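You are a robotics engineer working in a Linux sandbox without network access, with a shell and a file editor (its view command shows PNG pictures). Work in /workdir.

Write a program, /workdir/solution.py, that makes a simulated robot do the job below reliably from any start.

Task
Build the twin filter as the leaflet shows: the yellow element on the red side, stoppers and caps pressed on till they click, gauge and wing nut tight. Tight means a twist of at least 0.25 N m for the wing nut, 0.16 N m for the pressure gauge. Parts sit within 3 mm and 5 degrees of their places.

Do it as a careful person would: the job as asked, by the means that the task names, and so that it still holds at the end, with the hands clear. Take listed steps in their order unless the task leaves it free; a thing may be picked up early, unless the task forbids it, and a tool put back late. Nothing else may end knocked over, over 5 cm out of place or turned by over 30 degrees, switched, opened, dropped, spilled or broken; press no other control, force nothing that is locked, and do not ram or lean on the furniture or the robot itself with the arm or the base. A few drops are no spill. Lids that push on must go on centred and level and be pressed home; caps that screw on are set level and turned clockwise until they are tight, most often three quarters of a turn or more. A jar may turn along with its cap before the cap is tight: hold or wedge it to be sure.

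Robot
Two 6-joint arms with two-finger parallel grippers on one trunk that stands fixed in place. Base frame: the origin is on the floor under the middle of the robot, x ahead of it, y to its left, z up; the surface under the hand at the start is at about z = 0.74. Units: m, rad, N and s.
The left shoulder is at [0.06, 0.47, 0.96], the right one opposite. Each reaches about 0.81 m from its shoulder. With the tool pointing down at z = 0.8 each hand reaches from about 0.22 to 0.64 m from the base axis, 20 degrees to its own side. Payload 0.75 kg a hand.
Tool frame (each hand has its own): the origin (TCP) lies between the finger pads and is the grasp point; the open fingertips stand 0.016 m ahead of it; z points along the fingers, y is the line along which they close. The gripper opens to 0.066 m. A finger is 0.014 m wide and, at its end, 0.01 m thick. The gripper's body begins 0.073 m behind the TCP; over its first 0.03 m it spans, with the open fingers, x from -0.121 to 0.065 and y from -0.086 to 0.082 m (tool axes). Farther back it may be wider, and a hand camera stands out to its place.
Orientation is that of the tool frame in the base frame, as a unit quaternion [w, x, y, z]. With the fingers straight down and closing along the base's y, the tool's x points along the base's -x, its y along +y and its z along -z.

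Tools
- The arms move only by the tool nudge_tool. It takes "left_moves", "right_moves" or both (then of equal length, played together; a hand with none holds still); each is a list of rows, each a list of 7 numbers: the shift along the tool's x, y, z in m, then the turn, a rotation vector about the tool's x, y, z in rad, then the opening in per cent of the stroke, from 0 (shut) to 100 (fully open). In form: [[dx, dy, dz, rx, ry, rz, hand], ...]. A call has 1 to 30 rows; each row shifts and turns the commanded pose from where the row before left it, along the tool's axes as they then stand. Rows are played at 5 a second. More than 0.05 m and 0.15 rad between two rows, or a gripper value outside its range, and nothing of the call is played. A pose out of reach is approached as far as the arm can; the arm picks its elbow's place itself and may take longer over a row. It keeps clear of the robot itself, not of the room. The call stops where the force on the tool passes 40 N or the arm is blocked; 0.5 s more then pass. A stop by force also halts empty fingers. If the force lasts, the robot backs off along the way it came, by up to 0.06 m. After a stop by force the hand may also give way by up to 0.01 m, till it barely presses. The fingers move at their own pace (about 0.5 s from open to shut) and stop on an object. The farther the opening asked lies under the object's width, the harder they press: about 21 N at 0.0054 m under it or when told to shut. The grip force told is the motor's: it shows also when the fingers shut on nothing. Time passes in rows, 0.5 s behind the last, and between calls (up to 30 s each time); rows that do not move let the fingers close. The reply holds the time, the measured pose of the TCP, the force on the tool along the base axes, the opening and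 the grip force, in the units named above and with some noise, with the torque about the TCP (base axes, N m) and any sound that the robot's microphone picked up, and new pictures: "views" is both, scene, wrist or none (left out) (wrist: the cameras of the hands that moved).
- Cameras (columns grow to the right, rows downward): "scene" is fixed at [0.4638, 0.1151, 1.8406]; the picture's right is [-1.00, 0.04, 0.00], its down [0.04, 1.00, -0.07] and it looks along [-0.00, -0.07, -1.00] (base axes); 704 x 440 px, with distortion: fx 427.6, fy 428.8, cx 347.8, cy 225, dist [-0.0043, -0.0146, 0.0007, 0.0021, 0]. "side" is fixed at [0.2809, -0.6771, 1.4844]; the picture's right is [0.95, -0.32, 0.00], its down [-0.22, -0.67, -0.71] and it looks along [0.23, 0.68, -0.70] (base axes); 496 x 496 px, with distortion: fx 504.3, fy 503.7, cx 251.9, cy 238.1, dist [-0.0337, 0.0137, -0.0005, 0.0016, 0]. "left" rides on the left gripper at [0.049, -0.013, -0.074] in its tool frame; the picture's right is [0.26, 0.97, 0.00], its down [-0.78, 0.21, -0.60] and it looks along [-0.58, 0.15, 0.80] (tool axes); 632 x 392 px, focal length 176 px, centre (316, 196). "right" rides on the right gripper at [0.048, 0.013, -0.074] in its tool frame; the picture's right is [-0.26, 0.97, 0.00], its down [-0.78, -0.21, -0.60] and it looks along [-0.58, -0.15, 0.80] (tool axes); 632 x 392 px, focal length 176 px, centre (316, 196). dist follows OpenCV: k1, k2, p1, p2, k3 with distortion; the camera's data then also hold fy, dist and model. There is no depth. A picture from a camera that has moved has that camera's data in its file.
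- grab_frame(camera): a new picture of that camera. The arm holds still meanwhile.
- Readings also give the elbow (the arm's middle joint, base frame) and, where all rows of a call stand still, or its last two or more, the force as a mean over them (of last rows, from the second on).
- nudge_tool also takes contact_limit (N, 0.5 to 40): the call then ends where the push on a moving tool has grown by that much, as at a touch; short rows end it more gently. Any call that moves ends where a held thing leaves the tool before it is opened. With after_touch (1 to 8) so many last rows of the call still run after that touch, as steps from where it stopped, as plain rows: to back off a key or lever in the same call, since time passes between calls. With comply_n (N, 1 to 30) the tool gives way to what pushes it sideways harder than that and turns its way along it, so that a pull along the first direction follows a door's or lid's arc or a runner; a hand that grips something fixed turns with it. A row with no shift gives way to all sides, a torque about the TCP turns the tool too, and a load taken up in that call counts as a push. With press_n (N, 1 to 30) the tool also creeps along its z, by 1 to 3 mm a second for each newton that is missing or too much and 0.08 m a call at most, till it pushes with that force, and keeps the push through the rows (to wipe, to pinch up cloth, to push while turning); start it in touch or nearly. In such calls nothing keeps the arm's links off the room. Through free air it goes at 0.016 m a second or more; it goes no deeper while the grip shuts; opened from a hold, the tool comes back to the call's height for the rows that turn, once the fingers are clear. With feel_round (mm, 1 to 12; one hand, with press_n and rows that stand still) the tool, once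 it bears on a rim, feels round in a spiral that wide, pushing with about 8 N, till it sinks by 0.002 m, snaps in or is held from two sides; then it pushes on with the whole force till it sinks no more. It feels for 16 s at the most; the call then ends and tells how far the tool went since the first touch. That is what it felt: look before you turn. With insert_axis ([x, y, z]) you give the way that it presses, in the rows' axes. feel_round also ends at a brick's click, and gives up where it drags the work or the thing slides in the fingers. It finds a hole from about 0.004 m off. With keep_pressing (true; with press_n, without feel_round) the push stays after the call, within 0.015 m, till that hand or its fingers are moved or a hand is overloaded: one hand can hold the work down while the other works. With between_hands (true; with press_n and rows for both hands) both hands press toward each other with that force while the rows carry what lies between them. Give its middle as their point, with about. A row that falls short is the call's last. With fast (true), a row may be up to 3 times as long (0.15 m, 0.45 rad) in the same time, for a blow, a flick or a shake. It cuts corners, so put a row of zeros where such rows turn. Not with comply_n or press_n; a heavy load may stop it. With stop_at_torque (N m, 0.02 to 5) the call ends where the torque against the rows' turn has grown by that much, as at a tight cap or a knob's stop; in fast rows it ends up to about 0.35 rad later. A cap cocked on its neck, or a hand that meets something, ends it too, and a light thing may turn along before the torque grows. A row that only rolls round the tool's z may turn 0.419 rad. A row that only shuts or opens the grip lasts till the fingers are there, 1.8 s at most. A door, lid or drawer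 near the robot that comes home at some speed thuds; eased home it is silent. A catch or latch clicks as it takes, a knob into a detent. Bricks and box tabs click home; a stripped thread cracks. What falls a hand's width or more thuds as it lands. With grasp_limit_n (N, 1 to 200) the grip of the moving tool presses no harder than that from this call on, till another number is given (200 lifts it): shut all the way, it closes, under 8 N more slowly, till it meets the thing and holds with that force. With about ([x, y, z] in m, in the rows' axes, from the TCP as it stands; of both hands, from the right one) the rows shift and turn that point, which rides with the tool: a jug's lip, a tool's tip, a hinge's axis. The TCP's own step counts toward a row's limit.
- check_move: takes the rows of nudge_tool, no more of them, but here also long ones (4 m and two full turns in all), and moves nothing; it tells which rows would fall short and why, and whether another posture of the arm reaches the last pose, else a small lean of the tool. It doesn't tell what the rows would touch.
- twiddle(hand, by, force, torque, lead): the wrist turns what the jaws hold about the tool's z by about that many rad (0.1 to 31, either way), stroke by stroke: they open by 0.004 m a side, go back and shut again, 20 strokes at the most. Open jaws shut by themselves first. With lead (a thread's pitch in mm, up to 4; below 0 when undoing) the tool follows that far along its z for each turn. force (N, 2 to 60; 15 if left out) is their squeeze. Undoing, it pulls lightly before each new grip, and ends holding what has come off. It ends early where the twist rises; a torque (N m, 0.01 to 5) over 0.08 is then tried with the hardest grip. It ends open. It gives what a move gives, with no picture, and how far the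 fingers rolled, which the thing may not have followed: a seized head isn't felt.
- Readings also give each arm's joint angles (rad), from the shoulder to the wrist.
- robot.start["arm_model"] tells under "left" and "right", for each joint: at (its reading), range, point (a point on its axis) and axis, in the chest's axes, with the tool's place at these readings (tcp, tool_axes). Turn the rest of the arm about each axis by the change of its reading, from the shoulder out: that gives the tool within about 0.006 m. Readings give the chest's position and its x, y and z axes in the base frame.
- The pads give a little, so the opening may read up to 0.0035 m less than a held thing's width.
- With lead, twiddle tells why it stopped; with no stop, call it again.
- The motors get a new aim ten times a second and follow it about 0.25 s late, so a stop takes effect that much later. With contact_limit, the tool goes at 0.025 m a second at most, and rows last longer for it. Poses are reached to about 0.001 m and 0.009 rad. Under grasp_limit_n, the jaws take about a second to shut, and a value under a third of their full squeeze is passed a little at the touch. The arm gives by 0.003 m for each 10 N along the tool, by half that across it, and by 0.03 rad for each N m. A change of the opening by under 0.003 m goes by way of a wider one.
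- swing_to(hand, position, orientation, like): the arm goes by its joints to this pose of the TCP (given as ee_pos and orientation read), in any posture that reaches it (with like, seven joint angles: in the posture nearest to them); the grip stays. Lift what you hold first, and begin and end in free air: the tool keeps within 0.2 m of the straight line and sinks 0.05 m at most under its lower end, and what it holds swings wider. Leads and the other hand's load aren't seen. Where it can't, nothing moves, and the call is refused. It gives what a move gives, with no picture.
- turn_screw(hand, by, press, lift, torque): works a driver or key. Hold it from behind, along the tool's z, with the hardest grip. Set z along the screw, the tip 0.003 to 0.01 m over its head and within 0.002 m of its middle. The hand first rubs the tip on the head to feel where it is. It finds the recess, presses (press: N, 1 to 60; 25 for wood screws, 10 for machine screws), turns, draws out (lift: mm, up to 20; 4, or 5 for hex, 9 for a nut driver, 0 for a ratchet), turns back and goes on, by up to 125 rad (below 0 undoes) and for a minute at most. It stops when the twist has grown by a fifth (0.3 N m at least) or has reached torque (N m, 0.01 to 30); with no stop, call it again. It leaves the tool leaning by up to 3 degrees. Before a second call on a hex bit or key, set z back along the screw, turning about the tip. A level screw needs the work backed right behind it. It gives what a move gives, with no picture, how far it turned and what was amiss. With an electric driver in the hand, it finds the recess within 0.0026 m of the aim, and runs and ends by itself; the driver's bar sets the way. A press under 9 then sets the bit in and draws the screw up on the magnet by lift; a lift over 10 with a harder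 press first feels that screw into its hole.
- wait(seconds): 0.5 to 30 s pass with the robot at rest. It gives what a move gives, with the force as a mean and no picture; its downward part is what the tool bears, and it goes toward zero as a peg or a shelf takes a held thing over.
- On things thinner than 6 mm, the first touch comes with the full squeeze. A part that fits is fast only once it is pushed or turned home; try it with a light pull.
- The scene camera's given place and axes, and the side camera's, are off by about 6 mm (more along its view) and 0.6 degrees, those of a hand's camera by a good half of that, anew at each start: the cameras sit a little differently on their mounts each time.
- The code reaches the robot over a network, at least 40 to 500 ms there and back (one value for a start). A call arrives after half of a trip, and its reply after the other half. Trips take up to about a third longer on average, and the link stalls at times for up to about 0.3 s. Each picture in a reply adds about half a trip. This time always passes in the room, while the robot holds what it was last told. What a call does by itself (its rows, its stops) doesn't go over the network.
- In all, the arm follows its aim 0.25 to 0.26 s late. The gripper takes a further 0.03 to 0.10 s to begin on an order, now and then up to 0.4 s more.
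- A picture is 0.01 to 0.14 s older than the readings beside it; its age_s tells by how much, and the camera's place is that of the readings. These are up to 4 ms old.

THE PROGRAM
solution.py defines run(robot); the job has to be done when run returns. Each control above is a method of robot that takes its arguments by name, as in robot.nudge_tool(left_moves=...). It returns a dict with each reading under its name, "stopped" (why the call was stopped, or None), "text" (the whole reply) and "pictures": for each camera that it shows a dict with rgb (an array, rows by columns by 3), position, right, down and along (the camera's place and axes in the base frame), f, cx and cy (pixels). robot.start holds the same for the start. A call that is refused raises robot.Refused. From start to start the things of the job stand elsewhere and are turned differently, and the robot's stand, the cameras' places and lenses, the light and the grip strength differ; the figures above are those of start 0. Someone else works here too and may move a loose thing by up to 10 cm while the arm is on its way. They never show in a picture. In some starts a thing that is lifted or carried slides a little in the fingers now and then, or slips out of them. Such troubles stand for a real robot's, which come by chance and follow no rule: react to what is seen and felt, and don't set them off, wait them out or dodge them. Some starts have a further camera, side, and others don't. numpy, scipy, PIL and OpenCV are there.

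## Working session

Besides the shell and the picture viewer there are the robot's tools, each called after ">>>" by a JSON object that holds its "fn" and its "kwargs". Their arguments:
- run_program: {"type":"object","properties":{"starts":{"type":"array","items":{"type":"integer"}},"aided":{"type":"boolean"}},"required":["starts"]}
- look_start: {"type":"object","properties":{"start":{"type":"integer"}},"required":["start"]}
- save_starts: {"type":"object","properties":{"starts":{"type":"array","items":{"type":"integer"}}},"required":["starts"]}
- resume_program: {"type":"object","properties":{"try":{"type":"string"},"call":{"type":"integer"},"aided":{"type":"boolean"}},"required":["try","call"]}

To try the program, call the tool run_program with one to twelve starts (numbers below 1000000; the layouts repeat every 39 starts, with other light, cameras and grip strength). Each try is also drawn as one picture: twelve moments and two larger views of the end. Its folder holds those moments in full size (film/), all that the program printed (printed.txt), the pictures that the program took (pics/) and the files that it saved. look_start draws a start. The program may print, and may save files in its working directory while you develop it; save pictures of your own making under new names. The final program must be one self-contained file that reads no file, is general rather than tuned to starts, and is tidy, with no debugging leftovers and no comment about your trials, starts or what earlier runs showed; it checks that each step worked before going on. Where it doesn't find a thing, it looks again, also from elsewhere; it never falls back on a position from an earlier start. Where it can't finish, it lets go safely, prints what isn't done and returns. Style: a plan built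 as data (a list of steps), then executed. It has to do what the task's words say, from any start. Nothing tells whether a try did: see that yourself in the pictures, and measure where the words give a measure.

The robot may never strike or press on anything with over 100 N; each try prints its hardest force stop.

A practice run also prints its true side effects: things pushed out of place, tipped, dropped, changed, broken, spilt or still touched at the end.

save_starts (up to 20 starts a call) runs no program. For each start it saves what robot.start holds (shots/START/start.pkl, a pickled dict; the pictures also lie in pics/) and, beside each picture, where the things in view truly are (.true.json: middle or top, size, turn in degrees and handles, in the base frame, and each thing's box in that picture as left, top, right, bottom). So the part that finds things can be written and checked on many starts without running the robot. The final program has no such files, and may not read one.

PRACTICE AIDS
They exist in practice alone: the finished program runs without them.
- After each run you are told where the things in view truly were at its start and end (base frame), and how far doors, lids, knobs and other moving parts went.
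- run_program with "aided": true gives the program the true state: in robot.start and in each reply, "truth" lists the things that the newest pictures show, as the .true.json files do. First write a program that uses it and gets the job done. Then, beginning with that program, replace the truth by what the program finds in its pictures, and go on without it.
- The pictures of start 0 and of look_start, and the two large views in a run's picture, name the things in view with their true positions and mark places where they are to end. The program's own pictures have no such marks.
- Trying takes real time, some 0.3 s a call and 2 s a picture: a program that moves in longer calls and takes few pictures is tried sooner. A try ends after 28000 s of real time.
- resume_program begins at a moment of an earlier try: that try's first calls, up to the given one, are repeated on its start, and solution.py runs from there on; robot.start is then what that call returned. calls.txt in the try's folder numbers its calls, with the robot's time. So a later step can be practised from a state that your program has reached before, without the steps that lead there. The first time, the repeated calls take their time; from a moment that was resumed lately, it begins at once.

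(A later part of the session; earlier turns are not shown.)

```bash
cd /workdir; cat src/a_geometry.py src/b_shapes.py
```

```text
import math
from dataclasses import dataclass, field
from functools import lru_cache

import cv2
import numpy as np
from scipy.sparse.csgraph import dijkstra
from scipy.spatial import ConvexHull
from scipy.spatial.transform import Rotation

MM = 0.001
DEG = math.pi / 180
UP = np.array([0.0, 0.0, 1.0])
TABLE = 0.74
SIDES = ("left", "right")


# ---------------------------------------------------------------- rigid motions

def rot(vector):
    return cv2.Rodrigues(np.asarray(vector, float).reshape(3, 1))[0]


def rotvec(matrix):
    return Rotation.from_matrix(matrix).as_rotvec()


def rot_y(angle):
    c, s = math.cos(angle), math.sin(angle)
    return np.array([[c, 0, s], [0, 1, 0], [-s, 0, c]])


def rot_z(angle):
    c, s = math.cos(angle), math.sin(angle)
    return np.array([[c, -s, 0], [s, c, 0], [0, 0, 1]])


def frame(origin=(0, 0, 0), axes=None):
    pose = np.eye(4)
    pose[:3, 3] = origin
    if axes is not None:
        pose[:3, :3] = axes
    return pose


def inverse(pose):
    return frame(-pose[:3, :3].T @ pose[:3, 3], pose[:3, :3].T)


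def apply(pose, points):
    return np.asarray(points, float) @ pose[:3, :3].T + pose[:3, 3]


def shifted(pose, shift):
    return frame(pose[:3, 3] + shift, pose[:3, :3])


def nudged(pose, twist):
    """The pose shifted by twist[:3] and turned about its own origin by twist[3:]."""
    return frame(pose[:3, 3] + twist[:3], rot(twist[3:]) @ pose[:3, :3])


def offset(start, end):
    """The twist that takes start to end, see nudged."""
    return np.r_[end[:3, 3] - start[:3, 3], rotvec(end[:3, :3] @ start[:3, :3].T)]


def norm(vector):
    return float(np.linalg.norm(vector))


def unit(vector):
    return np.asarray(vector, float) / max(norm(vector), 1e-12)


def skew(v):
    return np.array([[0, -v[2], v[1]], [v[2], 0, -v[0]], [-v[1], v[0], 0.0]])


def lever(arm):
    """Maps a twist about one point to the same motion about a point that lies arm away."""
    matrix = np.eye(6)
    matrix[:3, 3:] = -skew(arm)
    return matrix


def turn_between(start, end):
    """The smallest turn, as a rotation vector, that takes one direction to the other."""
    axis = np.cross(start, end)
    return unit(axis) * math.atan2(norm(axis), float(np.dot(start, end)))


def wrap(angle, period=2 * math.pi):
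    return (angle + period / 2) % period - period / 2


def heading(vector):
    return math.atan2(vector[1], vector[0])


def tilt(pose):
    return math.acos(max(-1.0, min(1.0, pose[2, 2])))


def spread(shift, turn):
    """The covariance of a twist, from standard deviations in mm and degrees."""
    return np.diag(np.r_[np.broadcast_to(shift, 3) * MM, np.broadcast_to(turn, 3) * DEG] ** 2)
from a_geometry import *  #dev


# ---------------------------------------------------------------- shapes

class Shape:
    """A body of upright round and convex pieces. Sizes are given in mm.

    rounds: (x, y, radius, bore radius, bottom, top); slabs: (outline, bottom, top), the
    outline counter-clockwise; marks: polylines that show as edges but hide nothing;
    lumps: corner lists of convex pieces that hide but show no edges.
    """

    def __init__(self, rounds=(), slabs=(), marks=(), lumps=(), pitch=3.0):
        self.rounds = np.array(rounds, float).reshape(-1, 6) * MM
        self.slabs = [(np.array(outline, float) * MM, low * MM, high * MM) for outline, low, high in slabs]
        self.pitch = pitch * MM
        lines, circles = [np.array(mark, float) * MM for mark in marks], []
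        for outline, low, high in self.slabs:
            loop = np.vstack([outline, outline[:1]])
            lines += [np.c_[loop, np.full(len(loop), z)] for z in (low, high)]
            lines += [np.array([[x, y, low], [x, y, high]]) for x, y in outline if high - low > 2 * self.pitch]
        for x, y, radius, bore, low, high in self.rounds:
            heights = (low, high) if high - low > 1.5 * MM else (high,)
            circles += [(x, y, r, z) for r in (radius, bore) if r > 0 for z in heights]
        samples = [self.along(a, b) for line in lines for a, b in zip(line, line[1:])]
        samples += [self.around(*circle) for circle in circles]
        self.points = np.vstack([points for points, _ in samples])
        self.tangents = np.vstack([tangents for _, tangents in samples])
        self.low, self.high = self.points.min(0), self.points.max(0)
        self.middle = (self.low + self.high) / 2
        self.reach = float(np.linalg.norm(self.points - self.middle, axis=1).max())
        self.lumps = [np.array(lump, float) * MM for lump in lumps]
        hulls = [np.unique(ConvexHull(lump).equations.round(7), axis=0) for lump in self.lumps]
        self.planes = [self.faces(*slab) for slab in self.slabs] + [(hull[:, :3], -hull[:, 3]) for hull in hulls]

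    def along(self, start, end):
        count = max(1, int(norm(end - start) / self.pitch / 1.5))
        share = (np.arange(count)[:, None] + 0.5) / count
        return start + share * (end - start), np.tile(unit(end - start), (count, 1))

    def around(self, x, y, radius, z):
        count = max(12, int(2 * math.pi * radius / self.pitch))
        angle = np.arange(count) * 2 * math.pi / count
        cos, sin = np.cos(angle), np.sin(angle)
        return np.c_[x + radius * cos, y + radius * sin, np.full(count, z)], np.c_[-sin, cos, 0 * cos]

    @staticmethod
    def faces(outline, low, high):
        side = np.roll(outline, -1, 0) - outline
        normals = np.c_[side[:, 1], -side[:, 0], np.zeros(len(side))] / np.linalg.norm(side, axis=1)[:, None]
        return np.vstack([normals, UP, -UP]), np.r_[(normals[:, :2] * outline).sum(1), high, -low]

    def edges(self, eye):
        """Points and tangents of all edges, the round pieces' outlines from this eye included."""
        points, tangents = [self.points], [self.tangents]
        for x, y, radius, _, low, high in self.rounds:
            if high - low < 3.5 * MM:
                continue
            away = eye[:2] - (x, y)
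            half = math.acos(min(1.0, radius / max(norm(away), 1e-6)))
            for angle in (heading(away) - half, heading(away) + half):
                foot = np.array([x + radius * math.cos(angle), y + radius * math.sin(angle), low])
                line = self.along(foot, foot + UP * (high - low))
                points.append(line[0])
                tangents.append(line[1])
        return np.vstack(points), np.vstack(tangents)

    def hides(self, points, eye, grow=-0.3 * MM):
        """Which of the points the body, grown by that much, hides from the eye."""
        ray = eye - points
        ray = np.where(np.abs(ray) < 1e-9, 1e-9, ray)
        hidden = np.zeros(len(points), bool)
        for normals, limits in self.planes:
            rate = ray @ normals.T
            step = (limits + grow - points @ normals.T) / np.where(np.abs(rate) < 1e-12, 1e-12, rate)
            enter = np.where(rate < 0, step, 0).max(1).clip(0)
            hidden |= np.where(rate >= 0, step, 1).min(1) > enter
        if len(self.rounds):
            x, y, radius, bore, low, high = self.rounds.T[:, :, None]
            dx, dy = points[:, 0] - x, points[:, 1] - y
            flat = ray[:, 0] ** 2 + ray[:, 1] ** 2
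            nearest = -(dx * ray[:, 0] + dy * ray[:, 1]) / flat
            miss = (dx ** 2 + dy ** 2) / flat - nearest ** 2
            outer = np.sqrt(((radius + grow) ** 2 / flat - miss).clip(0))
            inner = np.sqrt((((bore > 0) * (bore - grow).clip(0)) ** 2 / flat - miss).clip(0))
            bottom, top = (low - grow - points[:, 2]) / ray[:, 2], (high + grow - points[:, 2]) / ray[:, 2]
            enter = np.maximum(np.minimum(bottom, top), nearest - outer).clip(0)
            leave = np.minimum(np.maximum(bottom, top), nearest + outer).clip(None, 1)
            hidden |= ((leave > enter) & ((enter < nearest - inner) | (leave > nearest + inner))).any(0)
        return hidden

    def distance(self, points):
        """How far each point lies from the body, bores counted as filled; below 0 inside."""
        best = np.full(len(points), 1.0)
        for normals, limits in self.planes:
            best = np.minimum(best, (points @ normals.T - limits).max(1))
        for x, y, radius, _, low, high in self.rounds:
            side = np.hypot(points[:, 0] - x, points[:, 1] - y) - radius
            end = np.maximum(low - points[:, 2], points[:, 2] - high)
            best = np.minimum(best, np.hypot(side.clip(0), end.clip(0)) + np.maximum(side, end).clip(None, 0))
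        return best


def box(x0, x1, y0, y1, corner=0.0):
    if not corner:
        return [(x0, y0), (x1, y0), (x1, y1), (x0, y1)]
    c = corner
    return [(x0 + c, y0), (x1 - c, y0), (x1, y0 + c), (x1, y1 - c),
            (x1 - c, y1), (x0 + c, y1), (x0, y1 - c), (x0, y0 + c)]
```

```bash
cd /workdir; cat src/c_arm.py src/d_fitting.py
```

```text
from b_shapes import *  #dev


# ---------------------------------------------------------------- the arms

SHOULDER = np.array([0.06, 0.47, 0.0])
UPPER_ARM = np.array([0.0596, 0.0, 0.3])
FOREARM = 0.3
HAND = 0.1997
STROKE = 0.066
JOINT_LOW = np.array([-2.9, -1.7, 0.42, -2.9, 0.1, -2.97])
JOINT_HIGH = np.array([2.9, 1.17, 2.95, 2.9, 2.14, 2.97])
STIFFNESS = np.array([43.0, 265.0, 227.0, 10.0, 37.0, 10.4])
LINK_WEIGHTS = (7.8, 10.9, 11.3)
ROW_SHIFT, ROW_TURN, MOST_ROWS = 0.045, 0.14, 30


class Trouble(Exception):
    """A step did not go as planned; it may be tried again."""


class Stopped(Trouble):
    """The robot ended a move by itself."""


def turns(axis, angles):
    """A stack of rotations about one of the coordinate axes."""
    cos, sin = np.cos(angles), np.sin(angles)
    a, b = (axis + 1) % 3, (axis + 2) % 3
    stack = np.zeros(np.shape(angles) + (3, 3))
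    stack[..., axis, axis] = 1
    stack[..., a, a], stack[..., a, b], stack[..., b, a], stack[..., b, b] = cos, -sin, sin, cos
    return stack


def frames(origins, axes):
    origins = np.asarray(origins, float)
    stack = np.zeros(np.broadcast_shapes(origins.shape[:-1], axes.shape[:-2]) + (4, 4))
    stack[..., :3, :3], stack[..., :3, 3], stack[..., 3, 3] = axes, origins, 1
    return stack


def pointing(azimuth, lean):
    """Tool axes for fingers that point down, leaning towards the azimuth, and close level."""
    return turns(2, azimuth) @ np.diag([-1.0, 1.0, -1.0]) @ turns(1, -np.asarray(lean, float))


class Linkage:
    """The geometry of one arm. Joint vectors and poses may come in stacks."""

    def __init__(self, root):
        self.root, self.shoulder = root, root[:3, 3]

    def links(self, joints):
        """Elbow, wrist, tool pose and the six joint axes."""
        chain, axes = self.root[:3, :3], []
        for index, axis in enumerate((2, 1, 1, 2, 1, 2)):
            chain = chain @ turns(axis, joints[..., index])
            axes.append(chain[..., axis])
            if index == 1:
                elbow = self.shoulder + chain @ UPPER_ARM
        wrist = elbow + FOREARM * axes[3]
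        return elbow, wrist, frames(wrist + HAND * axes[5], chain), np.stack(axes, -2)

    def forward(self, joints):
        return self.links(joints)[2]

    def inverse(self, poses):
        """Joint angles for tool poses, elbow up; a wrist out of reach gives a straight elbow."""
        poses = inverse(self.root) @ poses
        x, y, z = np.moveaxis(poses[..., :3, 3] - HAND * poses[..., :3, 2], -1, 0)
        upper, kink = norm(UPPER_ARM), math.atan2(UPPER_ARM[0], UPPER_ARM[2])
        bend = np.arccos(((x * x + y * y + z * z - upper ** 2 - FOREARM ** 2) / (2 * upper * FOREARM)).clip(-1, 1))
        waist = np.arctan2(y, x)
        lift = np.arctan2(np.hypot(x, y), z) - np.arctan2(FOREARM * np.sin(bend), upper + FOREARM * np.cos(bend))
        rest = np.swapaxes(turns(2, waist) @ turns(1, lift + bend), -1, -2) @ poses[..., :3, :3]
        return np.stack([waist, lift - kink, bend + kink, np.arctan2(rest[..., 1, 2], rest[..., 0, 2]),
                         np.arccos(rest[..., 2, 2].clip(-1, 1)), np.arctan2(rest[..., 2, 1], -rest[..., 2, 0])], -1)

    def jacobian(self, joints):
        """The tool's twist for each joint's turn, one joint a column."""
        elbow, wrist, tool, axes = self.links(joints)
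        pivots = np.array([self.shoulder, self.shoulder, elbow, wrist, wrist, wrist])
        return np.c_[np.cross(axes, tool[:3, 3] - pivots), axes].T

    def burden(self, joints):
        """The torque of the arm's own weight on each joint."""
        elbow, wrist, tool, axes = self.links(joints)
        pivots = np.array([self.shoulder, self.shoulder, elbow, wrist, wrist, wrist])
        centres = (0.24 * self.shoulder + 0.76 * elbow, (elbow + wrist) / 2, apply(tool, (-0.01, 0, -0.11)))
        torque = np.zeros(6)
        for centre, weight, carriers in zip(centres, LINK_WEIGHTS, (2, 3, 6)):
            torque[:carriers] -= weight * np.cross(axes, centre - pivots)[:carriers, 2]
        return torque


class Play:
    """Learns how far each joint's command has to lead the joint, for sag and for friction.

    The lead is: drift + sag * load + sense * (friction + growth * |load|). A Kalman filter keeps
    these terms, and with them the error of the commanded pose, which the robot does not tell.
    """

    def __init__(self):
        drift, sag = [0, 0, 5e-3, 0, 0, 0], [0, -0.5, -0.5, -0.1, -0.1, 0]
        friction, growth = [3.5e-3, 12e-3, 4e-3, 3.5e-3, 4.5e-3, 3.5e-3], [0, 0.25, 0.3, 0.1, 0.1, 0]
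        self.terms = np.r_[drift, sag, friction, growth]
        doubt = np.r_[[0.002] * 3, [0.01] * 3, [3e-3] * 6, [0.2] * 6, 1e-3, 4e-3, 3e-3, [1.5e-3] * 3, [0.1] * 6]
        self.cov = np.diag(doubt ** 2)

    @staticmethod
    def basis(load, sense):
        return np.hstack([np.eye(6), np.diag(load), np.diag(sense), np.diag(sense * np.abs(load))])

    def lead(self, load, sense):
        return self.basis(load, sense) @ self.terms

    def forget_command(self):
        self.cov[:6], self.cov[:, :6] = 0, 0
        self.cov[:6, :6] = spread(1.5, 0.3)

    def learn(self, lead, load, sense, travel, jacobian):
        """Takes in the lead seen after a free move; gives the twist by which the command is off."""
        self.cov[6:12, 6:12] += np.eye(6) * 3e-3 ** 2 * min(1.0, 0.02 + norm(travel))
        basis = self.basis(load, sense)
        rows = np.hstack([-np.linalg.inv(jacobian), basis])
        scatter = np.where(np.abs(travel) > 2e-3, 2e-3, 6e-3)
        gain = self.cov @ rows.T @ np.linalg.inv(rows @ self.cov @ rows.T + np.diag(scatter ** 2))
        change = gain @ (lead - basis @ self.terms)
        self.cov -= gain @ rows @ self.cov
        self.terms += change[6:]
        return change[:6]


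class Arm:
    """Moves one arm along joint paths. Joints and poses are the true ones: readings plus offsets."""

    def __init__(self, robot, side):
        self.robot, self.side = robot, side
        sign = 1 if side == "left" else -1
        self.linkage = self.nominal = Linkage(frame(np.round(robot.start["chest position"], 2) + SHOULDER * (1, sign, 1)))
        self.signs = np.array([-sign, 1, 1, -sign, 1, -sign])
        right, down = np.array([0.256 * sign, 0.9667, 0]), np.array([-0.7757, 0.2056 * sign, -0.5966])
        axes = Rotation.from_matrix(np.array([right, down, np.cross(right, down)]).T).as_matrix()
        self.mount = frame((0.0486, -0.013 * sign, -0.074), axes)
        self.offsets, self.sense, self.play = np.zeros(6), np.zeros(6), Play()
        self.jaws, self.heard = STROKE, []
        self.part = self.held = None
        self.take(robot.start)
        self.command = self.nominal.forward(self.read)

    def take(self, reply):
        self.reply = reply
        self.read = np.array(reply[self.side + "_joint angles"])[[0, 1, 3, 4, 5, 6]] * self.signs
        self.opening = reply[self.side + "_opening"]
        self.heard += [line for line in reply["text"].lower().splitlines() if line.startswith("heard")]

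    @property
    def joints(self):
        return self.read + self.offsets

    @property
    def pose(self):
        return self.linkage.forward(self.joints)

    def solve(self, poses):
        return self.linkage.inverse(poses)

    def room(self, joints):
        """How far the joints are from the nearest end of their ranges; below 0 out of reach."""
        read = joints - self.offsets
        return np.minimum(np.minimum(read - JOINT_LOW, JOINT_HIGH - read).min(-1), joints[..., 2] - JOINT_LOW[2])

    def aim(self, joints, sense):
        """The joint command under which the arm comes to rest at these joints."""
        return joints - self.offsets + self.play.lead(self.linkage.burden(joints) / STIFFNESS, sense)

    def lag(self):
        """How far each joint stands behind its command, beyond its play."""
        return self.nominal.inverse(self.command) - self.aim(self.joints, self.sense)

    def send(self, aims, views="none", **options):
        """Plays joint commands as rows of tool moves; a stop ends them with Trouble."""
        poses, last = [], self.command
        for goal in self.nominal.forward(np.array(aims)):
            twist = offset(last, goal)
            count = math.ceil(max(norm(twist[:3]) / ROW_SHIFT, norm(twist[3:]) / ROW_TURN, 1e-3))
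            poses += [nudged(last, twist * (index + 1) / count) for index in range(count)]
            last = goal
        while poses:
            rows = []
            for pose in poses[:MOST_ROWS]:
                step, self.command = inverse(self.command) @ pose, pose
                rows.append([*map(float, step[:3, 3]), *map(float, rotvec(step[:3, :3])), 100 * self.jaws / STROKE])
            poses = poses[MOST_ROWS:]
            self.take(self.robot.nudge_tool(**{self.side + "_moves": rows}, views=views, **options))
            if "out of reach" in self.reply["text"] and not self.reply["stopped"]:
                self.command = self.nominal.forward(self.aim(self.joints, self.sense))
                self.play.forget_command()
            if self.reply["stopped"]:
                self.command, self.sense = self.nominal.forward(self.read), np.zeros(6)
                self.play.forget_command()
                raise Stopped(f"the {self.side} arm was stopped: {self.reply['stopped']}")

    def follow(self, path, wrench=None, free=True, **options):
        """Goes through the joint waypoints, taking up each joint's play before it turns back.

        A wrench (force and torque about the TCP) is what the tool is to exert meanwhile.
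        """
        start = here = self.joints
        aims = []
        for index, goal in enumerate(path):
            sense = np.where(np.abs(goal - here) > 1e-3, np.sign(goal - here), self.sense)
            if index == 0 and norm(sense - self.sense) > 0 and len(path) > 1:
                aims.append(self.aim(here, sense))
            self.sense, here = sense, goal
            aims.append(self.aim(goal, sense))
            if wrench is not None:
                aims[-1] += self.linkage.jacobian(goal).T @ wrench / STIFFNESS
        self.send(aims + aims[-1:] * 2, **options)
        if free and wrench is None and np.abs(self.lag()).max() < 0.06:
            aimed, reach = self.nominal.inverse(self.command), self.command[:3, 3] - self.nominal.shoulder
            twist = self.play.learn(aimed - self.read, self.linkage.burden(self.joints) / STIFFNESS, self.sense,
                                    self.joints - start, lever(-reach) @ self.nominal.jacobian(aimed))
            self.command = nudged(self.command, lever(reach) @ twist)

    def line(self, goal, pitch=0.01, start=None):
        """Joint waypoints for a straight move of the tool."""
        start = self.pose if start is None else start
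        twist = offset(start, goal)
        count = math.ceil(max(norm(twist[:3]), 0.15 * norm(twist[3:]), 1e-6) / pitch)
        return self.solve(np.array([nudged(start, twist * (index + 1) / count) for index in range(count)]))

    def glide(self, goal, pitch=0.01, **options):
        path = self.line(goal, pitch)
        if self.room(path).min() < -0.06:
            raise Trouble(f"the {self.side} arm cannot reach that far")
        self.follow(path, **options)

    def settle(self, goal, within=0.8 * MM, point=(0, 0, 0), tries=6):
        """Corrects the pose till that point of the tool is where it should be; gives the miss."""
        for attempt in range(tries + 1):
            miss = norm(apply(goal, point) - apply(self.pose, point))
            if attempt == tries or (miss < within and norm(offset(self.pose, goal)[3:]) < 0.6 * DEG):
                return miss
            self.glide(goal)

    def stay(self, rows=1, **options):
        self.send([self.nominal.inverse(self.command)] * rows, **options)

    def grip(self, width, **options):
        """Opens or shuts the jaws where the arm stands and waits till they are there."""
        self.jaws = min(max(width, 0.0), STROKE)
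        self.stay(3, **options)
from c_arm import *  #dev


# ---------------------------------------------------------------- pictures and edge fitting

class Picture:
    """One camera picture, made a plain pinhole view, with its edge maps."""

    BINS = 8

    def __init__(self, data):
        self.rgb = np.ascontiguousarray(data["rgb"])
        self.focal = np.array([data["f"], data.get("fy", data["f"])], float)
        self.centre = np.array([data["cx"], data["cy"]], float) - 0.5
        if "dist" in data:
            matrix = np.array([[self.focal[0], 0, self.centre[0]], [0, self.focal[1], self.centre[1]], [0, 0, 1]])
            self.rgb = cv2.undistort(self.rgb, matrix, np.array(data["dist"], float))
        axes = np.array([data["right"], data["down"], data["along"]], float).T
        self.pose = frame(data["position"], Rotation.from_matrix(axes).as_matrix())
        self.height, self.width = self.rgb.shape[:2]
        self.blind = np.zeros((self.height, self.width), bool)
        self.tones = self.to_tones(self.rgb)
        self.maps = {}

    @staticmethod
    def to_tones(rgb):
        """Brightness and two colour differences, scaled so that like steps count alike."""
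        red, green, blue = np.moveaxis(np.sqrt(rgb.astype(np.float32) + 12) * 16, -1, 0)
        tones = np.dstack([(red + green + blue) / 3, (red - green) * 0.8, (red + green - 2 * blue) * 0.4])
        return cv2.GaussianBlur(tones, (0, 0), 0.6)

    def pixels(self, local):
        """Pixels of points given in the camera's own frame."""
        return local[..., :2] / local[..., 2:].clip(5 * MM) * self.focal + self.centre

    def project(self, points):
        return self.pixels(apply(inverse(self.pose), points))

    def rays(self, pixels):
        flat = (np.asarray(pixels, float) - self.centre) / self.focal
        return np.concatenate([flat, np.ones(flat.shape[:-1] + (1,))], -1) @ self.pose[:3, :3].T

    def on_level(self, pixels, z):
        rays = self.rays(pixels)
        return self.pose[:3, 3] + rays * (z - self.pose[2, 3]) / rays[..., 2:].clip(None, -1e-3)

    def shows(self, pixels, margin=3):
        column, row = np.round(pixels).astype(int).T
        inside = (column >= margin) & (column < self.width - margin) & (row >= margin) & (row < self.height - margin)
        return inside & ~self.blind[row.clip(0, self.height - 1), column.clip(0, self.width - 1)]

    def sample(self, maps, pixels, layers):
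        """The maps' values at the pixels, each from its own layer."""
        column = (pixels[..., 0] + 0.5).astype(int).clip(0, self.width - 1)
        row = (pixels[..., 1] + 0.5).astype(int).clip(0, self.height - 1)
        return maps[layers, row, column]

    def direction(self, normals):
        return np.round(np.arctan2(normals[:, 1], normals[:, 0]) / math.pi * self.BINS).astype(int) % self.BINS

    def edge_map(self, slack):
        """For each edge direction, how well an edge within slack pixels agrees with it."""
        if not self.maps:
            gx, gy = (cv2.Sobel(self.tones, cv2.CV_32F, *order, scale=1 / 8) for order in ((1, 0), (0, 1)))
            xx, yy, xy = (gx * gx).sum(2), (gy * gy).sum(2), (gx * gy).sum(2)
            power = np.hypot(xx - yy, 2 * xy)
            local = cv2.blur(power, (7, 7))
            strength = power / (power + 0.7 * local + 9) * ~self.blind
            self.maps[0] = np.array([
                strength * (((xx - yy) * math.cos(a) + 2 * xy * math.sin(a)) / (power + 1e-6)).clip(0) ** 3
                for a in np.arange(self.BINS) * 2 * math.pi / self.BINS], np.float32)
        if slack not in self.maps:
            kernel = cv2.getStructuringElement(cv2.MORPH_ELLIPSE, (2 * slack + 1,) * 2)
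            wide = np.array([cv2.GaussianBlur(cv2.dilate(m, kernel), (0, 0), 0.6 * slack) for m in self.maps[0]])
            self.maps[slack] = wide - 0.5 * np.array([cv2.blur(m, (25, 25)) for m in wide])
        return self.maps[slack]

    def edge_peaks(self, pixels, normals, span):
        """Offsets and weights of the edges that cross each normal within span pixels."""
        steps = np.arange(-span - 1, span + 1.01, 0.5)
        line = pixels[:, None] + steps[:, None] * normals[:, None]
        across = normals[:, None, ::-1] * (1, -1)
        profile = sum(cv2.remap(self.tones, (line + side * across).astype(np.float32), None, cv2.INTER_LINEAR,
                                borderMode=cv2.BORDER_REPLICATE) for side in (-1, 0, 1)) / 3
        slope = np.linalg.norm(profile[:, 2:] - profile[:, :-2], axis=2)
        before, here, after = slope[:, :-2], slope[:, 1:-1], slope[:, 2:]
        bend = (2 * here - before - after).clip(1e-6)
        offsets = steps[2:-2] + 0.25 * ((after - before) / bend).clip(-1, 1)
        weights = here ** 2 / (here ** 2 + 25 + 0.1 * slope.max(1, keepdims=True) ** 2)
        weights = weights * ((here > before) & (here >= after))
        best = np.argsort(-weights, axis=1)[:, :4]
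        return np.take_along_axis(offsets, best, 1), np.take_along_axis(weights, best, 1)


@dataclass
class Fit:
    """A fitted pose, its covariance, the share of edge points found and how many were in view."""
    pose: np.ndarray
    cov: np.ndarray
    score: float
    count: int
    surprise: float = 0.0

    def merit(self):
        return (self.score - 0.3) * math.sqrt(self.count) - 0.03 * self.surprise


def visible_edges(picture, shape, pose, others=()):
    """The shape's edge points (turned, about its origin) in sight, with their pixels and normals."""
    eye = picture.pose[:3, 3]
    local_eye = apply(inverse(pose), eye)
    points, tangents = shape.edges(local_eye)
    to_camera = inverse(picture.pose) @ pose
    seen = apply(to_camera, points)
    pixels = picture.pixels(seen)
    keep = np.flatnonzero((seen[:, 2] > 0.015) & picture.shows(pixels))
    keep = keep[~shape.hides(points[keep], local_eye)]
    for other, other_pose in others:
        back = inverse(other_pose)
        keep = keep[~other.hides(apply(back @ pose, points[keep]), apply(back, eye), 1.0 * MM)]
    flow = picture.pixels(apply(to_camera, points[keep] + tangents[keep] * MM)) - pixels[keep]
    normals = flow[:, ::-1] * (1, -1) / np.linalg.norm(flow, axis=1, keepdims=True).clip(1e-9)
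    return points[keep] @ pose[:3, :3].T, pixels[keep], normals, keep


def pixel_rates(picture, pose, arms):
    """How the pixels of points at arms from the pose's origin move with a twist: (n, 2, 6)."""
    axes = picture.pose[:3, :3]
    local = (arms + pose[:3, 3] - picture.pose[:3, 3]) @ axes
    depth = local[:, 2, None, None]
    shift = (axes.T[:2] - (local[:, :2, None] / depth) * axes.T[2]) / depth * picture.focal[:, None]
    return np.concatenate([shift, np.cross(arms[:, None], shift)], 2)


def refine(pictures, shape, pose, prior, cov, others=(), blurs=(2.5, 1.5, 0.9, 0.6)):
    """Pulls the shape's edges onto the pictures' edges, held by a prior pose with covariance."""
    stiffness = np.linalg.inv(cov)
    firmness, score, count = stiffness, 0.0, 0
    for blur in blurs:
        rows, offsets, weights = [], [], []
        for picture in pictures:
            arms, pixels, normals, _ = visible_edges(picture, shape, pose, others)
            if len(arms):
                rows.append(np.einsum("ni,nij->nj", normals, pixel_rates(picture, pose, arms)))
                peaks = picture.edge_peaks(pixels, normals, math.ceil(2 * blur + 1))
                offsets.append(peaks[0])
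                weights.append(peaks[1])
        if sum(map(len, rows)) < 8:
            return Fit(pose, cov, 0.0, 0)
        rows, offsets, weights = np.vstack(rows), np.vstack(offsets), np.vstack(weights)
        count, twist, pull = len(rows), np.zeros(6), offset(pose, prior)
        trust = min(1.0, math.sqrt(60 / count)) / max(blur, 0.8) ** 2
        for _ in range(4):
            match = weights * np.exp(-0.5 * ((offsets - (rows @ twist)[:, None]) / blur) ** 2)
            share = match / (match.sum(1, keepdims=True) + 0.2)
            firmness = stiffness + trust * (rows.T * share.sum(1)) @ rows
            twist = np.linalg.solve(firmness, trust * rows.T @ (share * offsets).sum(1) + stiffness @ pull)
        score = float((weights * np.exp(-0.5 * (offsets - (rows @ twist)[:, None]) ** 2 / 0.8)).max(1).mean())
        pose = nudged(pose, twist)
    error = offset(prior, pose)
    return Fit(pose, np.linalg.inv(firmness), score, count, float(error @ stiffness @ error))


def likely_poses(picture, shape, prior, cov, others=(), keep=4, tries=1500):
    """Tries many poses around the prior against the edge maps; gives the best that differ."""
    arms, _, normals, _ = visible_edges(picture, shape, prior, others)
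    if len(arms) < 8:
        return [prior]
    rng = np.random.default_rng(len(arms))
    chosen = rng.permutation(len(arms))[:160]
    arms, bins = arms[chosen], picture.direction(normals[chosen])
    root, axes = np.linalg.cholesky(cov), picture.pose[:3, :3]
    origin = prior[:3, 3] - picture.pose[:3, 3]

    def rate(draws, slack):
        twists = draws @ root.T
        turns = Rotation.from_rotvec(twists[:, 3:]).as_matrix()
        local = arms @ (turns.transpose(0, 2, 1) @ axes) + ((origin + twists[:, :3]) @ axes)[:, None]
        pixels = picture.pixels(local)
        return picture.sample(picture.edge_map(slack), pixels, bins).mean(1) - 0.003 * (draws ** 2).sum(1), pixels

    rates = pixel_rates(picture, prior, arms) @ root
    gains, ways = np.linalg.eigh(np.einsum("nij,nik->jk", rates, rates) / len(arms))
    draws = np.vstack([np.zeros(6), rng.normal(size=(tries, 6))])
    for slack, jitter in ((3, 2.5), (3, 1.5), (1, 0.8)):
        best = draws[np.argsort(-rate(draws, slack)[0])[:40]]
        steps = np.minimum(0.5, jitter / np.sqrt(gains.clip(1e-9))) / 1.5
        draws = np.vstack([best, np.repeat(best, 12, 0) + (rng.normal(size=(len(best) * 12, 6)) * steps) @ ways.T])
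    scores, pixels = rate(draws, 1)
    found = []
    for index in np.argsort(-scores)[:200]:
        if all(np.abs(pixels[index] - pixels[other]).mean() > 1.5 for other in found):
            found.append(index)
            if len(found) == keep:
                break
    return [nudged(prior, root @ draws[index]) for index in found]


def locate(picture, shape, prior, cov, others=(), keep=3, tries=1500):
    """The best fit of the shape near the prior pose."""
    starts = likely_poses(picture, shape, prior, cov, others, keep, tries)
    return max((refine([picture], shape, start, prior, cov, others) for start in starts), key=Fit.merit)


def scan(picture, shape, area, yaws=(-math.pi, math.pi), keep=6):
    """Finds a large upright thing on the table anywhere in the area (x0, x1, y0, y1)."""
    spots = np.mgrid[area[0]:area[1]:0.012, area[2]:area[3]:0.012, TABLE:TABLE + 1].reshape(3, -1).T
    edges, axes, best = picture.edge_map(3), picture.pose[:3, :3], []
    local = ((spots - picture.pose[:3, 3]) @ axes).astype(np.float32)
    for yaw in np.arange(*yaws, 0.012 / shape.reach):
        arms, _, normals, _ = visible_edges(picture, shape, frame(spots.mean(0), rot_z(yaw)))
        chosen = np.linspace(0, len(arms) - 1, min(len(arms), 90)).astype(int)
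        pixels = picture.pixels(local[:, None] + (arms[chosen] @ axes).astype(np.float32))
        scores = picture.sample(edges, pixels, picture.direction(normals[chosen])).mean(1)
        best += [(scores[index], frame(spots[index], rot_z(yaw))) for index in np.argsort(-scores)[:2]]
    poses = []
    for _, pose in sorted(best, key=lambda entry: -entry[0]):
        apart = [offset(pose, other) for other in poses]
        if len(poses) < keep and all(norm(twist[:3]) + shape.reach * norm(twist[3:]) > 0.03 for twist in apart):
            poses.append(pose)
    fits = [locate(picture, shape, pose, spread((8, 8, 10), (0.6, 0.6, 3)), keep=2, tries=500) for pose in poses]
    return max(fits, key=Fit.merit)
```

```bash
cd /workdir; cat src/e_parts.py src/f_space.py src/g_calibration.py
```

```text
from d_fitting import *  #dev


# ---------------------------------------------------------------- the things of the job

def base_shape():
    rounds = [(0, 17.8, 3.6, 0, 29.8, 184.4), (0, -36, 11.6, 5.6, 29.8, 41.3)]
    marks = [[(x, -55.7, z) for x, z in ((-44.8, 11.9), (44.8, 11.9), (44.8, 24.2), (-44.8, 24.2), (-44.8, 11.9))]]
    rim = [(0, 70), (69.4, 70), (69.4, 61.2), (76.8, 61.2), (76.8, 70), (111.7, 70), (122, 59.7), (122, 45.7),
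           (113.2, 45.7), (113.2, 38.3), (122, 38.3), (122, 0)]
    for side in (-1, 1):
        rounds += [(58 * side, 17.8, *sizes) for sizes in ((20.7, 0, 29.8, 43.7), (18, 0, 46, 46), (7, 0, 46, 65.7))]
        rounds += [(82 * side, -36, *sizes) for sizes in ((15.7, 0, 29.8, 32.2), (7.05, 0, 32.2, 43.9), (5.5, 4, 46.3, 46.3))]
        marks += [[(x * side, y * half, 8) for x, y in rim] for half in (-1, 1)]
    plate = [(x, y, z) for x, y in box(-122, 122, -70, 70, 10.3) for z in (0, 7.6)]
    return Shape(rounds, [(box(-104.5, 104.5, -55.7, 51.8), 9.8, 29.8)], marks, [plate])


def board_shapes():
    """The two wooden boards that are fixed to the table beside the base."""
    posts = [(x, y, radius, bore, 8.8, 20.8) for x in (-45, 45) for y, radius, bore in ((30, 18.9, 0), (-45, 12.9, 8))]
    rests = [(box(x - 19, x + 19, y - 1.9, y + 1.9), 8.8, 14.8) for x in (-45, 45) for y in (10.5, 49.5)]
    pegs = [(-45, -35, 11.9, 5.1, 8.8, 20), (45, -35, 3, 0, 8.8, 15.2)]
    rails = [(box(x - 4.7, x + 4.7, 15, 64.6), 8.8, 18) for x in (-45, 45)]
    return (Shape(posts, [(box(-84.7, 84.7, -69.7, 69.7), 0.5, 8.8)] + rests),
            Shape(pegs, [(box(-94.9, 94.9, -69.7, 69.7), 0.5, 8.8)] + rails))


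def leaflet_shape():
    sheet = [(-208, 0, 4), (208, 0, 4), (208, 149, 261), (-208, 149, 261)]
    return Shape(marks=[sheet + sheet[:1]], lumps=[sheet + [(x, y, 0) for x in (-208, 208) for y in (0, 160)]], pitch=6)


@lru_cache(None)
def finger_shape(half_mm):
    """Both fingers, as they hide things from the hand's camera."""
    blade = [(8, 0, 16), (-1, 0, 16), (8, 2, 16), (-1, 2, 16), (19, 5, -37), (19, 23, -37), (-23, 6, -50),
             (-23, 25, -50), (19, 7, -58), (19, 25, -58), (-21, 7, -58), (-21, 25, -58)]
    knuckle = [(x, y, z) for x, z in ((19, -36), (27, -41), (30, -49), (27, -56), (19, -58)) for y in (5.5, 25)]
    root = [(x, y, z) for x in (-20, 20) for y in (7, 25) for z in (-58, -73)]
    lumps = [[(x, side * (half_mm + y), z) for x, y, z in lump] for lump in (blade, knuckle, root) for side in (-1, 1)]
    rail = [(x, y, z) for x in (-25, 22) for y in (-100, 100) for z in (-69, -90)]
    return Shape(marks=[[(8, half_mm, 16), (-1, half_mm, 16)]], lumps=lumps + [rail])


def circle(radius, z, x=0.0):
    angles = np.linspace(0, 2 * math.pi, max(12, int(1.5 * radius)) + 1)
    return [(x + radius * math.cos(angle), radius * math.sin(angle), z) for angle in angles]


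def turned(*pieces, bands=(), pitch=2.0):
    """A round part from its pieces (radius, bore, bottom, top) and the bands (radius, z) round it."""
    return Shape([(0, 0, *piece) for piece in pieces], marks=[circle(*band) for band in bands], pitch=pitch)


def nut_shape():
    wing = [(8, 2.9), (13.1, 4.4), (23.6, 14.2), (23.8, 23.8), (19.2, 27), (11.1, 21.9), (7.6, 13)]
    marks = [[(side * x, y, z) for x, z in wing] for side in (-1, 1) for y in (-2.45, 2.45)]
    marks += [[(side * x, y, z) for y in (-2.45, 2.45)] for side in (-1, 1) for x, z in wing[2:6]]
    lumps = [[(side * x, y, z) for x, z in wing for y in (-2.45, 2.45)] for side in (-1, 1)]
    return Shape([(0, 0, 8.7, 4.4, 0.7, 12.9)], marks=marks, lumps=lumps, pitch=1.5)


def yoke_shape():
    holes = [circle(radius, z, x) for x, radius in ((-58.1, 5.85), (0, 4.75), (58.1, 5.85)) for z in (0.4, 11.6)]
    return Shape(slabs=[(box(-75, 75, -12.9, 12.9), 0.4, 11.6)], marks=holes, pitch=2.0)


@dataclass(frozen=True)
class Grip:
    """A way to hold a part: its width there and how low the fingertips reach on it, in mm."""
    width: float
    tips: float
    along: float = 0.0
    azimuth: float = 0.0
    cost: float = 0.0


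@dataclass(frozen=True, eq=False)
class Kind:
    """A sort of part. Its origin lies under its middle as it stands; sizes are in mm."""
    name: str
    shape: Shape
    height: float
    grips: tuple
    count: int = 1
    round: bool = True
    reversible: bool = False


BASE, BOARDS, LEAFLET = base_shape(), board_shapes(), leaflet_shape()
BOARD_TOP = 9 * MM
CAP_SHAPE = turned((11.87, 0, 0.7, 17.2), pitch=1.5)
ELEMENT_SHAPE = turned((16.7, 7.6, 0.5, 74.9), bands=((16.7, 5.5), (16.7, 70.4)))
ELEMENT_GRIPS = (Grip(34, 53), Grip(34, 35, cost=0.6))

GAUGE = Kind("pressure gauge", turned((4.75, 0, 0.8, 8.9), (7.7, 0, 8.9, 17.6), (20, 0, 17.6, 33.7), (17.84, 0, 35, 35)),
             35, (Grip(40, 20),))
RED_CAP = Kind("red port cap", CAP_SHAPE, 18, (Grip(24, 4.5),))
BLUE_CAP = Kind("blue port cap", CAP_SHAPE, 18, (Grip(24, 4.5),))
RING = Kind("seal ring", turned((26.75, 21.8, 0.8, 4.6)), 5, (Grip(54, 0.6),), count=2, reversible=True)
YELLOW_ELEMENT = Kind("yellow filter element", ELEMENT_SHAPE, 75, ELEMENT_GRIPS)
WHITE_ELEMENT = Kind("white filter element", ELEMENT_SHAPE, 75, ELEMENT_GRIPS)
STOPPER = Kind("green stopper", turned((7.1, 0, 1, 10.5), (15.96, 0, 10.5, 13.5), (7.64, 0, 13.5, 26.5), pitch=1.5),
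               27, (Grip(16, 15.5), Grip(32, 6, cost=2)), count=2)
TUBE = Kind("polished tube", turned((24.8, 22.2, 1.2, 114.9), bands=((25.45, 23.3), (25.45, 81.8)), pitch=2.5),
            115, (Grip(50, 92), Grip(50, 60, cost=0.6)), count=2)
LID = Kind("tube lid", turned((21.35, 0, 2.5, 8.6), (26.25, 0, 8.6, 20.2), (4.7, 0, 20.2, 28.7)),
           30, (Grip(53, 8.5),), count=2)
YOKE = Kind("blue yoke", yoke_shape(), 12, (Grip(26, 1.5), Grip(26, 1.5, 18, cost=0.7), Grip(26, 1.5, -18, cost=0.7)),
            round=False, reversible=True)
NUT = Kind("wing nut", nut_shape(), 27, (Grip(48, 14, azimuth=math.pi / 2), Grip(18, 2.5, cost=0.3)), round=False)
KINDS = (YOKE, RED_CAP, BLUE_CAP, YELLOW_ELEMENT, WHITE_ELEMENT, LID, GAUGE, STOPPER, TUBE, RING, NUT)


@dataclass(eq=False)
class Part:
    """One part as it is known: loose on the table, or fitted, with its pose on the base."""
    kind: Kind
    pose: np.ndarray
    cov: np.ndarray = None
    on_base: np.ndarray = None

    @property
    def middle(self):
        return apply(self.pose, self.kind.shape.middle)


@dataclass(frozen=True)
class Step:
    """One step of the leaflet: a part, where its origin goes on the base (mm) and how it is put on.

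    mouth is how far above that place the part first meets its seat, clear from how far above it is
    brought down; onto names the kind of part that it sits on, where that is not the base.
    """
    name: str
    kind: Kind
    place: tuple
    way: str
    mouth: float
    clear: float = 0.0
    onto: Kind = None
    twist: float = 0.0


SEATS = (("red", -58), ("blue", 58))
PLAN = [
    Step("screw in the pressure gauge", GAUGE, (0, -36, 32.3), "screw", 9, twist=0.16),
    Step("press the red cap on the red port", RED_CAP, (-82, -36, 32.5), "press", 14),
    Step("press the blue cap on the blue port", BLUE_CAP, (82, -36, 32.5), "press", 14),
    *[Step(f"lay a seal ring on the {side} side", RING, (x, 17.8, 29.8), "lay", 16, clear=39) for side, x in SEATS],
    Step("set the yellow element on the red side", YELLOW_ELEMENT, (-58, 17.8, 46), "lay", 22.5),
    Step("set the white element on the blue side", WHITE_ELEMENT, (58, 17.8, 46), "lay", 22.5),
    Step("press a stopper into the yellow element", STOPPER, (-58, 17.8, 111), "press", 10, onto=YELLOW_ELEMENT),
    Step("press a stopper into the white element", STOPPER, (58, 17.8, 111), "press", 10, onto=WHITE_ELEMENT),
    *[Step(f"set a tube on the {side} side", TUBE, (x, 17.8, 34.8), "lay", 11, clear=103) for side, x in SEATS],
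    *[Step(f"put a lid on the {side} side", LID, (x, 17.8, 141.8), "lay", 8, onto=TUBE) for side, x in SEATS],
    Step("lay the yoke over the rod and the lids", YOKE, (0, 17.8, 161.8), "lay", 22.6),
    Step("screw on the wing nut", NUT, (0, 17.8, 173.8), "screw", 10.6, twist=0.25),
]
from e_parts import *  #dev


# ---------------------------------------------------------------- free space

PLATFORM = Shape(slabs=[(box(-400, 185, -610, 610), 770, 836)], pitch=200)
FINGER_BALLS = ((13.8, 2.0, 2.2, 1.5, 6.5), (9, 3.1, 2.8, 0, 7.2), (4, 4.4, 3.5, -1, 7.6), (-2, 5.9, 4.4, -2, 8),
                (-9, 7.5, 5.5, -3.5, 8.5), (-18, 9.7, 7.2, -5.5, 9), (-29, 12.4, 9, -8, 10), (-41, 15, 11, -11, 17),
                (-52, 15.5, 12, -12, 19), (-64, 16, 13, -11, 11))
FINGER_COUNT = 6 * len(FINGER_BALLS)
JOINT_SWEEP = np.array([0.6, 0.6, 0.5, 0.25, 0.3, 0.2])


@lru_cache(None)
def hand_balls(side, opening_mm):
    """The hand as balls (x, y, z, radius) in the tool frame, those of the fingers first."""
    balls = [(x, sign * (opening_mm / 2 + y), z, radius) for z, y, radius, x0, x1 in FINGER_BALLS
             for x in np.linspace(x0, x1, 3) for sign in (-1, 1)]
    balls += [(x, y, -88, 21) for x in (-7, 7) for y in range(-72, 73, 24)]
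    balls += [(x, y, -88, 21) for x in (-16, 16) for y in (-14, 14)]
    lens = -13 if side == "left" else 13
    balls += [(53, lens, -82, 21), (35, lens, -92, 18), (-50, 0, -117, 24), (-93, 0, -125, 40)]
    balls += [(-3, 0, -122, 37), (0, 0, -160, 37), (0, 0, -200, 40)]
    return np.array(balls, float) * MM


def to_segment(points, start, end):
    """Distances of points (n, m, 3) from segments (n, 3)."""
    way, apart = (end - start)[:, None], points - start[:, None]
    share = ((apart * way).sum(2) / (way * way).sum(2)).clip(0, 1)
    return np.linalg.norm(apart - share[..., None] * way, axis=2)


class Space:
    """What the arm has to keep clear of: the table, the robot itself and the given bodies."""

    FAR = 0.04

    def __init__(self, arm, other, bodies):
        self.arm, self.other = arm, other.linkage.links(other.joints[None])
        self.bodies = [(shape, inverse(pose), apply(pose, shape.middle)) for shape, pose in bodies]
        self.bodies.append((PLATFORM, np.eye(4), PLATFORM.middle))

    def clearance(self, joints, opening, load=None):
        """The least gap for each joint vector; load is what the hand holds, as balls in the tool frame."""
        balls = hand_balls(self.arm.side, round(opening / MM))
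        balls = balls if load is None else np.vstack([load, balls])
        elbow, wrist, tool, _ = self.arm.linkage.links(joints)
        shoulder = np.broadcast_to(self.arm.linkage.shoulder, elbow.shape)
        hand = balls[:, :3] @ tool[:, :3, :3].transpose(0, 2, 1) + tool[:, None, :3, 3]
        outer, sizes = hand[:, :-3], balls[:-3, 3]
        limbs = ((elbow, wrist, 0.022), (shoulder, elbow, 0.04), (shoulder - UP * 0.12, shoulder, 0.075))
        gaps = 3 * np.min([(to_segment(outer, start, end) - sizes - radius).min(1) for start, end, radius in limbs], 0)
        forearm = wrist[:, None] + np.linspace(0.15, 1, 6)[:, None] * (elbow - wrist)[:, None]
        points, radii = np.concatenate([hand, forearm], 1), np.r_[balls[:, 3], [0.042] * 6]
        for start, end, radius in ((self.other[0], self.other[1], 0.06), (self.other[1], self.other[2][:, :3, 3], 0.14)):
            gaps = np.minimum(gaps, (to_segment(points[:, -13:], start, end) - radii[-13:] - radius).min(1))
        each = (points[..., 2] - TABLE - radii).clip(None, self.FAR).ravel()
        flat, radii = points.reshape(-1, 3), np.tile(radii, len(points))
        squares = (flat * flat).sum(1)
        for shape, back, middle in self.bodies:
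            near = np.flatnonzero(squares - 2 * flat @ middle + middle @ middle < (shape.reach + radii + each) ** 2)
            if len(near):
                each[near] = np.minimum(each[near], shape.distance(apply(back, flat[near])) - radii[near])
        return np.minimum(gaps, each.reshape(len(points), -1).min(1))

    @staticmethod
    def between(start, end, pitch):
        """Joint waypoints after start up to end, about pitch apart at the hand."""
        count = math.ceil(max(norm((end - start) * JOINT_SWEEP) / pitch, 1e-6))
        return start + (end - start) * np.arange(1, count + 1)[:, None] / count

    def route(self, goal, opening, load=None):
        """Joint waypoints from where the arm stands to the goal, round whatever is in the way."""
        start, rng = self.arm.joints, np.random.default_rng(0)
        stops = []
        for pose in self.arm.linkage.forward(np.array([start, goal])):
            ways = [UP * 0.04, UP * 0.1, UP * 0.18, -0.05 * pose[:3, 2], UP * 0.05 - 0.1 * pose[:3, 2]]
            ways += list(UP * 0.1 + rng.normal(size=(6, 3)) * 0.05)
            stops += [self.arm.solve(shifted(pose, way)) for way in ways]
        for share in np.tile((0.0, 0.5, 1.0), 8):
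            stops.append(start + share * (goal - start) - (0, rng.uniform(0, 0.9), 0, 0, 0, 0)
                         + rng.normal(size=6) * (0.1, 0.05, 0.3, 0.2, 0.3, 0.3))
        stops = np.array(stops)
        stops = stops[self.arm.room(stops) > 0]
        gaps = self.clearance(stops, opening, load)
        for margin in (0.022, 0.012, 0.005):
            path = self.search(np.vstack([start, goal, stops[gaps > margin / 2]]), opening, load, margin)
            if path is not None:
                return path
        raise Trouble(f"the {self.arm.side} arm finds no free way")

    def search(self, stops, opening, load, margin):
        """The shortest chain of stops from the first to the second that keeps the margin."""
        ends = self.arm.linkage.forward(stops[:2])[:, :3, 3]
        least = self.clearance(stops[:2], opening, load) - 1.5 * MM

        def free(path):
            away = np.linalg.norm(self.arm.linkage.forward(path)[:, None, :3, 3] - ends, axis=2)
            needed = (least + away * margin / 0.12).min(1).clip(None, margin)
            return all((self.clearance(path[part], opening, load) >= needed[part]).all()
                       for part in (slice(None, None, 4), slice(None)))

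        costs, checked = np.linalg.norm((stops[:, None] - stops) * JOINT_SWEEP, axis=2) + 0.05, set()
        for _ in range(80):
            total, towards_goal = dijkstra(costs, indices=1, return_predecessors=True)
            if not np.isfinite(total[0]):
                break
            order = [0]
            while order[-1] != 1:
                order.append(towards_goal[order[-1]])
            legs = list(zip(order, order[1:]))
            for a, b in legs:
                if (a, b) not in checked and not free(self.between(stops[a], stops[b], 0.012)):
                    costs[a, b] = costs[b, a] = np.inf
                    break
                checked.add((a, b))
            else:
                return np.vstack([self.between(stops[a], stops[b], 0.04) for a, b in legs])
        return None
from f_space import *  #dev


# ---------------------------------------------------------------- calibration

class Calibration:
    """Finds how each arm and its camera truly sit, from pictures of the base in many postures.

    The unknowns are, for each arm, six joint offsets, the twist of the camera's mount and that of
    the arm's root; then the base's x, y and yaw.
    """

    def __init__(self, arms, base):
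        self.arms, self.first = list(arms), base
        self.mounts = [arm.mount for arm in self.arms]
        each = np.r_[[2 * DEG] * 6, np.sqrt(np.r_[np.diag(spread(3.3, 0.3)), np.diag(spread((4, 4, 0.6), 0.35))])]
        self.firmness = np.diag(np.r_[each, each, 15 * MM, 15 * MM, 1.5 * DEG] ** -2.0)
        self.values, self.cov, self.views = np.zeros(39), np.linalg.inv(self.firmness), []

    @property
    def base(self):
        x, y, yaw = self.values[36:]
        return nudged(self.first, np.array([x, y, 0, 0, 0, yaw]))

    def rates(self, arm, joints):
        """How the seen base moves from the true one with the unknowns, and the scatter of a view."""
        tool, base = arm.linkage.forward(joints), self.base[:3, 3]
        from_tool, rows, at = lever(base - tool[:3, 3]), np.zeros((6, 39)), 18 * self.arms.index(arm)
        rows[:, at:at + 18] = np.hstack([from_tool @ arm.linkage.jacobian(joints),
                                         lever(base - apply(tool, arm.mount[:3, 3])) @ np.kron(np.eye(2), tool[:3, :3]),
                                         lever(base - arm.linkage.shoulder)])
        rows[[0, 1, 5], [36, 37, 38]] = -1
        return rows, from_tool @ spread(0.45, 0.1) @ from_tool.T

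    def doubt(self, arm):
        """The covariance of the base's pose as this arm's camera should see it now."""
        rows, scatter = self.rates(arm, arm.joints)
        return rows @ self.cov @ rows.T + scatter

    def gain(self, arm, joints):
        """How much a view from these joints would teach."""
        rows, scatter = self.rates(arm, joints)
        distance = norm(apply(arm.linkage.forward(joints), arm.mount[:3, 3]) - self.base[:3, 3])
        scatter = scatter + spread(2 * distance, 0.4 * distance)
        return np.linalg.slogdet(scatter + rows @ self.cov @ rows.T)[1] - np.linalg.slogdet(scatter)[1]

    def add(self, arm, fit):
        self.views.append((arm, arm.read, inverse(arm.pose @ arm.mount) @ fit.pose, fit.cov / 2))
        for turn in range(5):
            firmness, pull = self.firmness.copy(), -self.firmness @ self.values
            for seer, read, seen, cov in self.views:
                rows, scatter = self.rates(seer, read + seer.offsets)
                miss = offset(seer.linkage.forward(read + seer.offsets) @ seer.mount @ seen, self.base)
                weight = np.linalg.inv(cov + scatter)
                weight = weight / max(1.0, miss @ weight @ miss / 15) if turn > 1 else weight
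                firmness += rows.T @ weight @ rows
                pull += rows.T @ weight @ miss
            self.cov = np.linalg.inv(firmness)
            self.values += self.cov @ pull
            for each, mount, (offsets, camera, root) in zip(self.arms, self.mounts, self.values[:36].reshape(2, 3, 6)):
                each.offsets, each.mount = offsets.copy(), nudged(mount, camera)
                each.linkage = Linkage(nudged(each.nominal.root, root))
```

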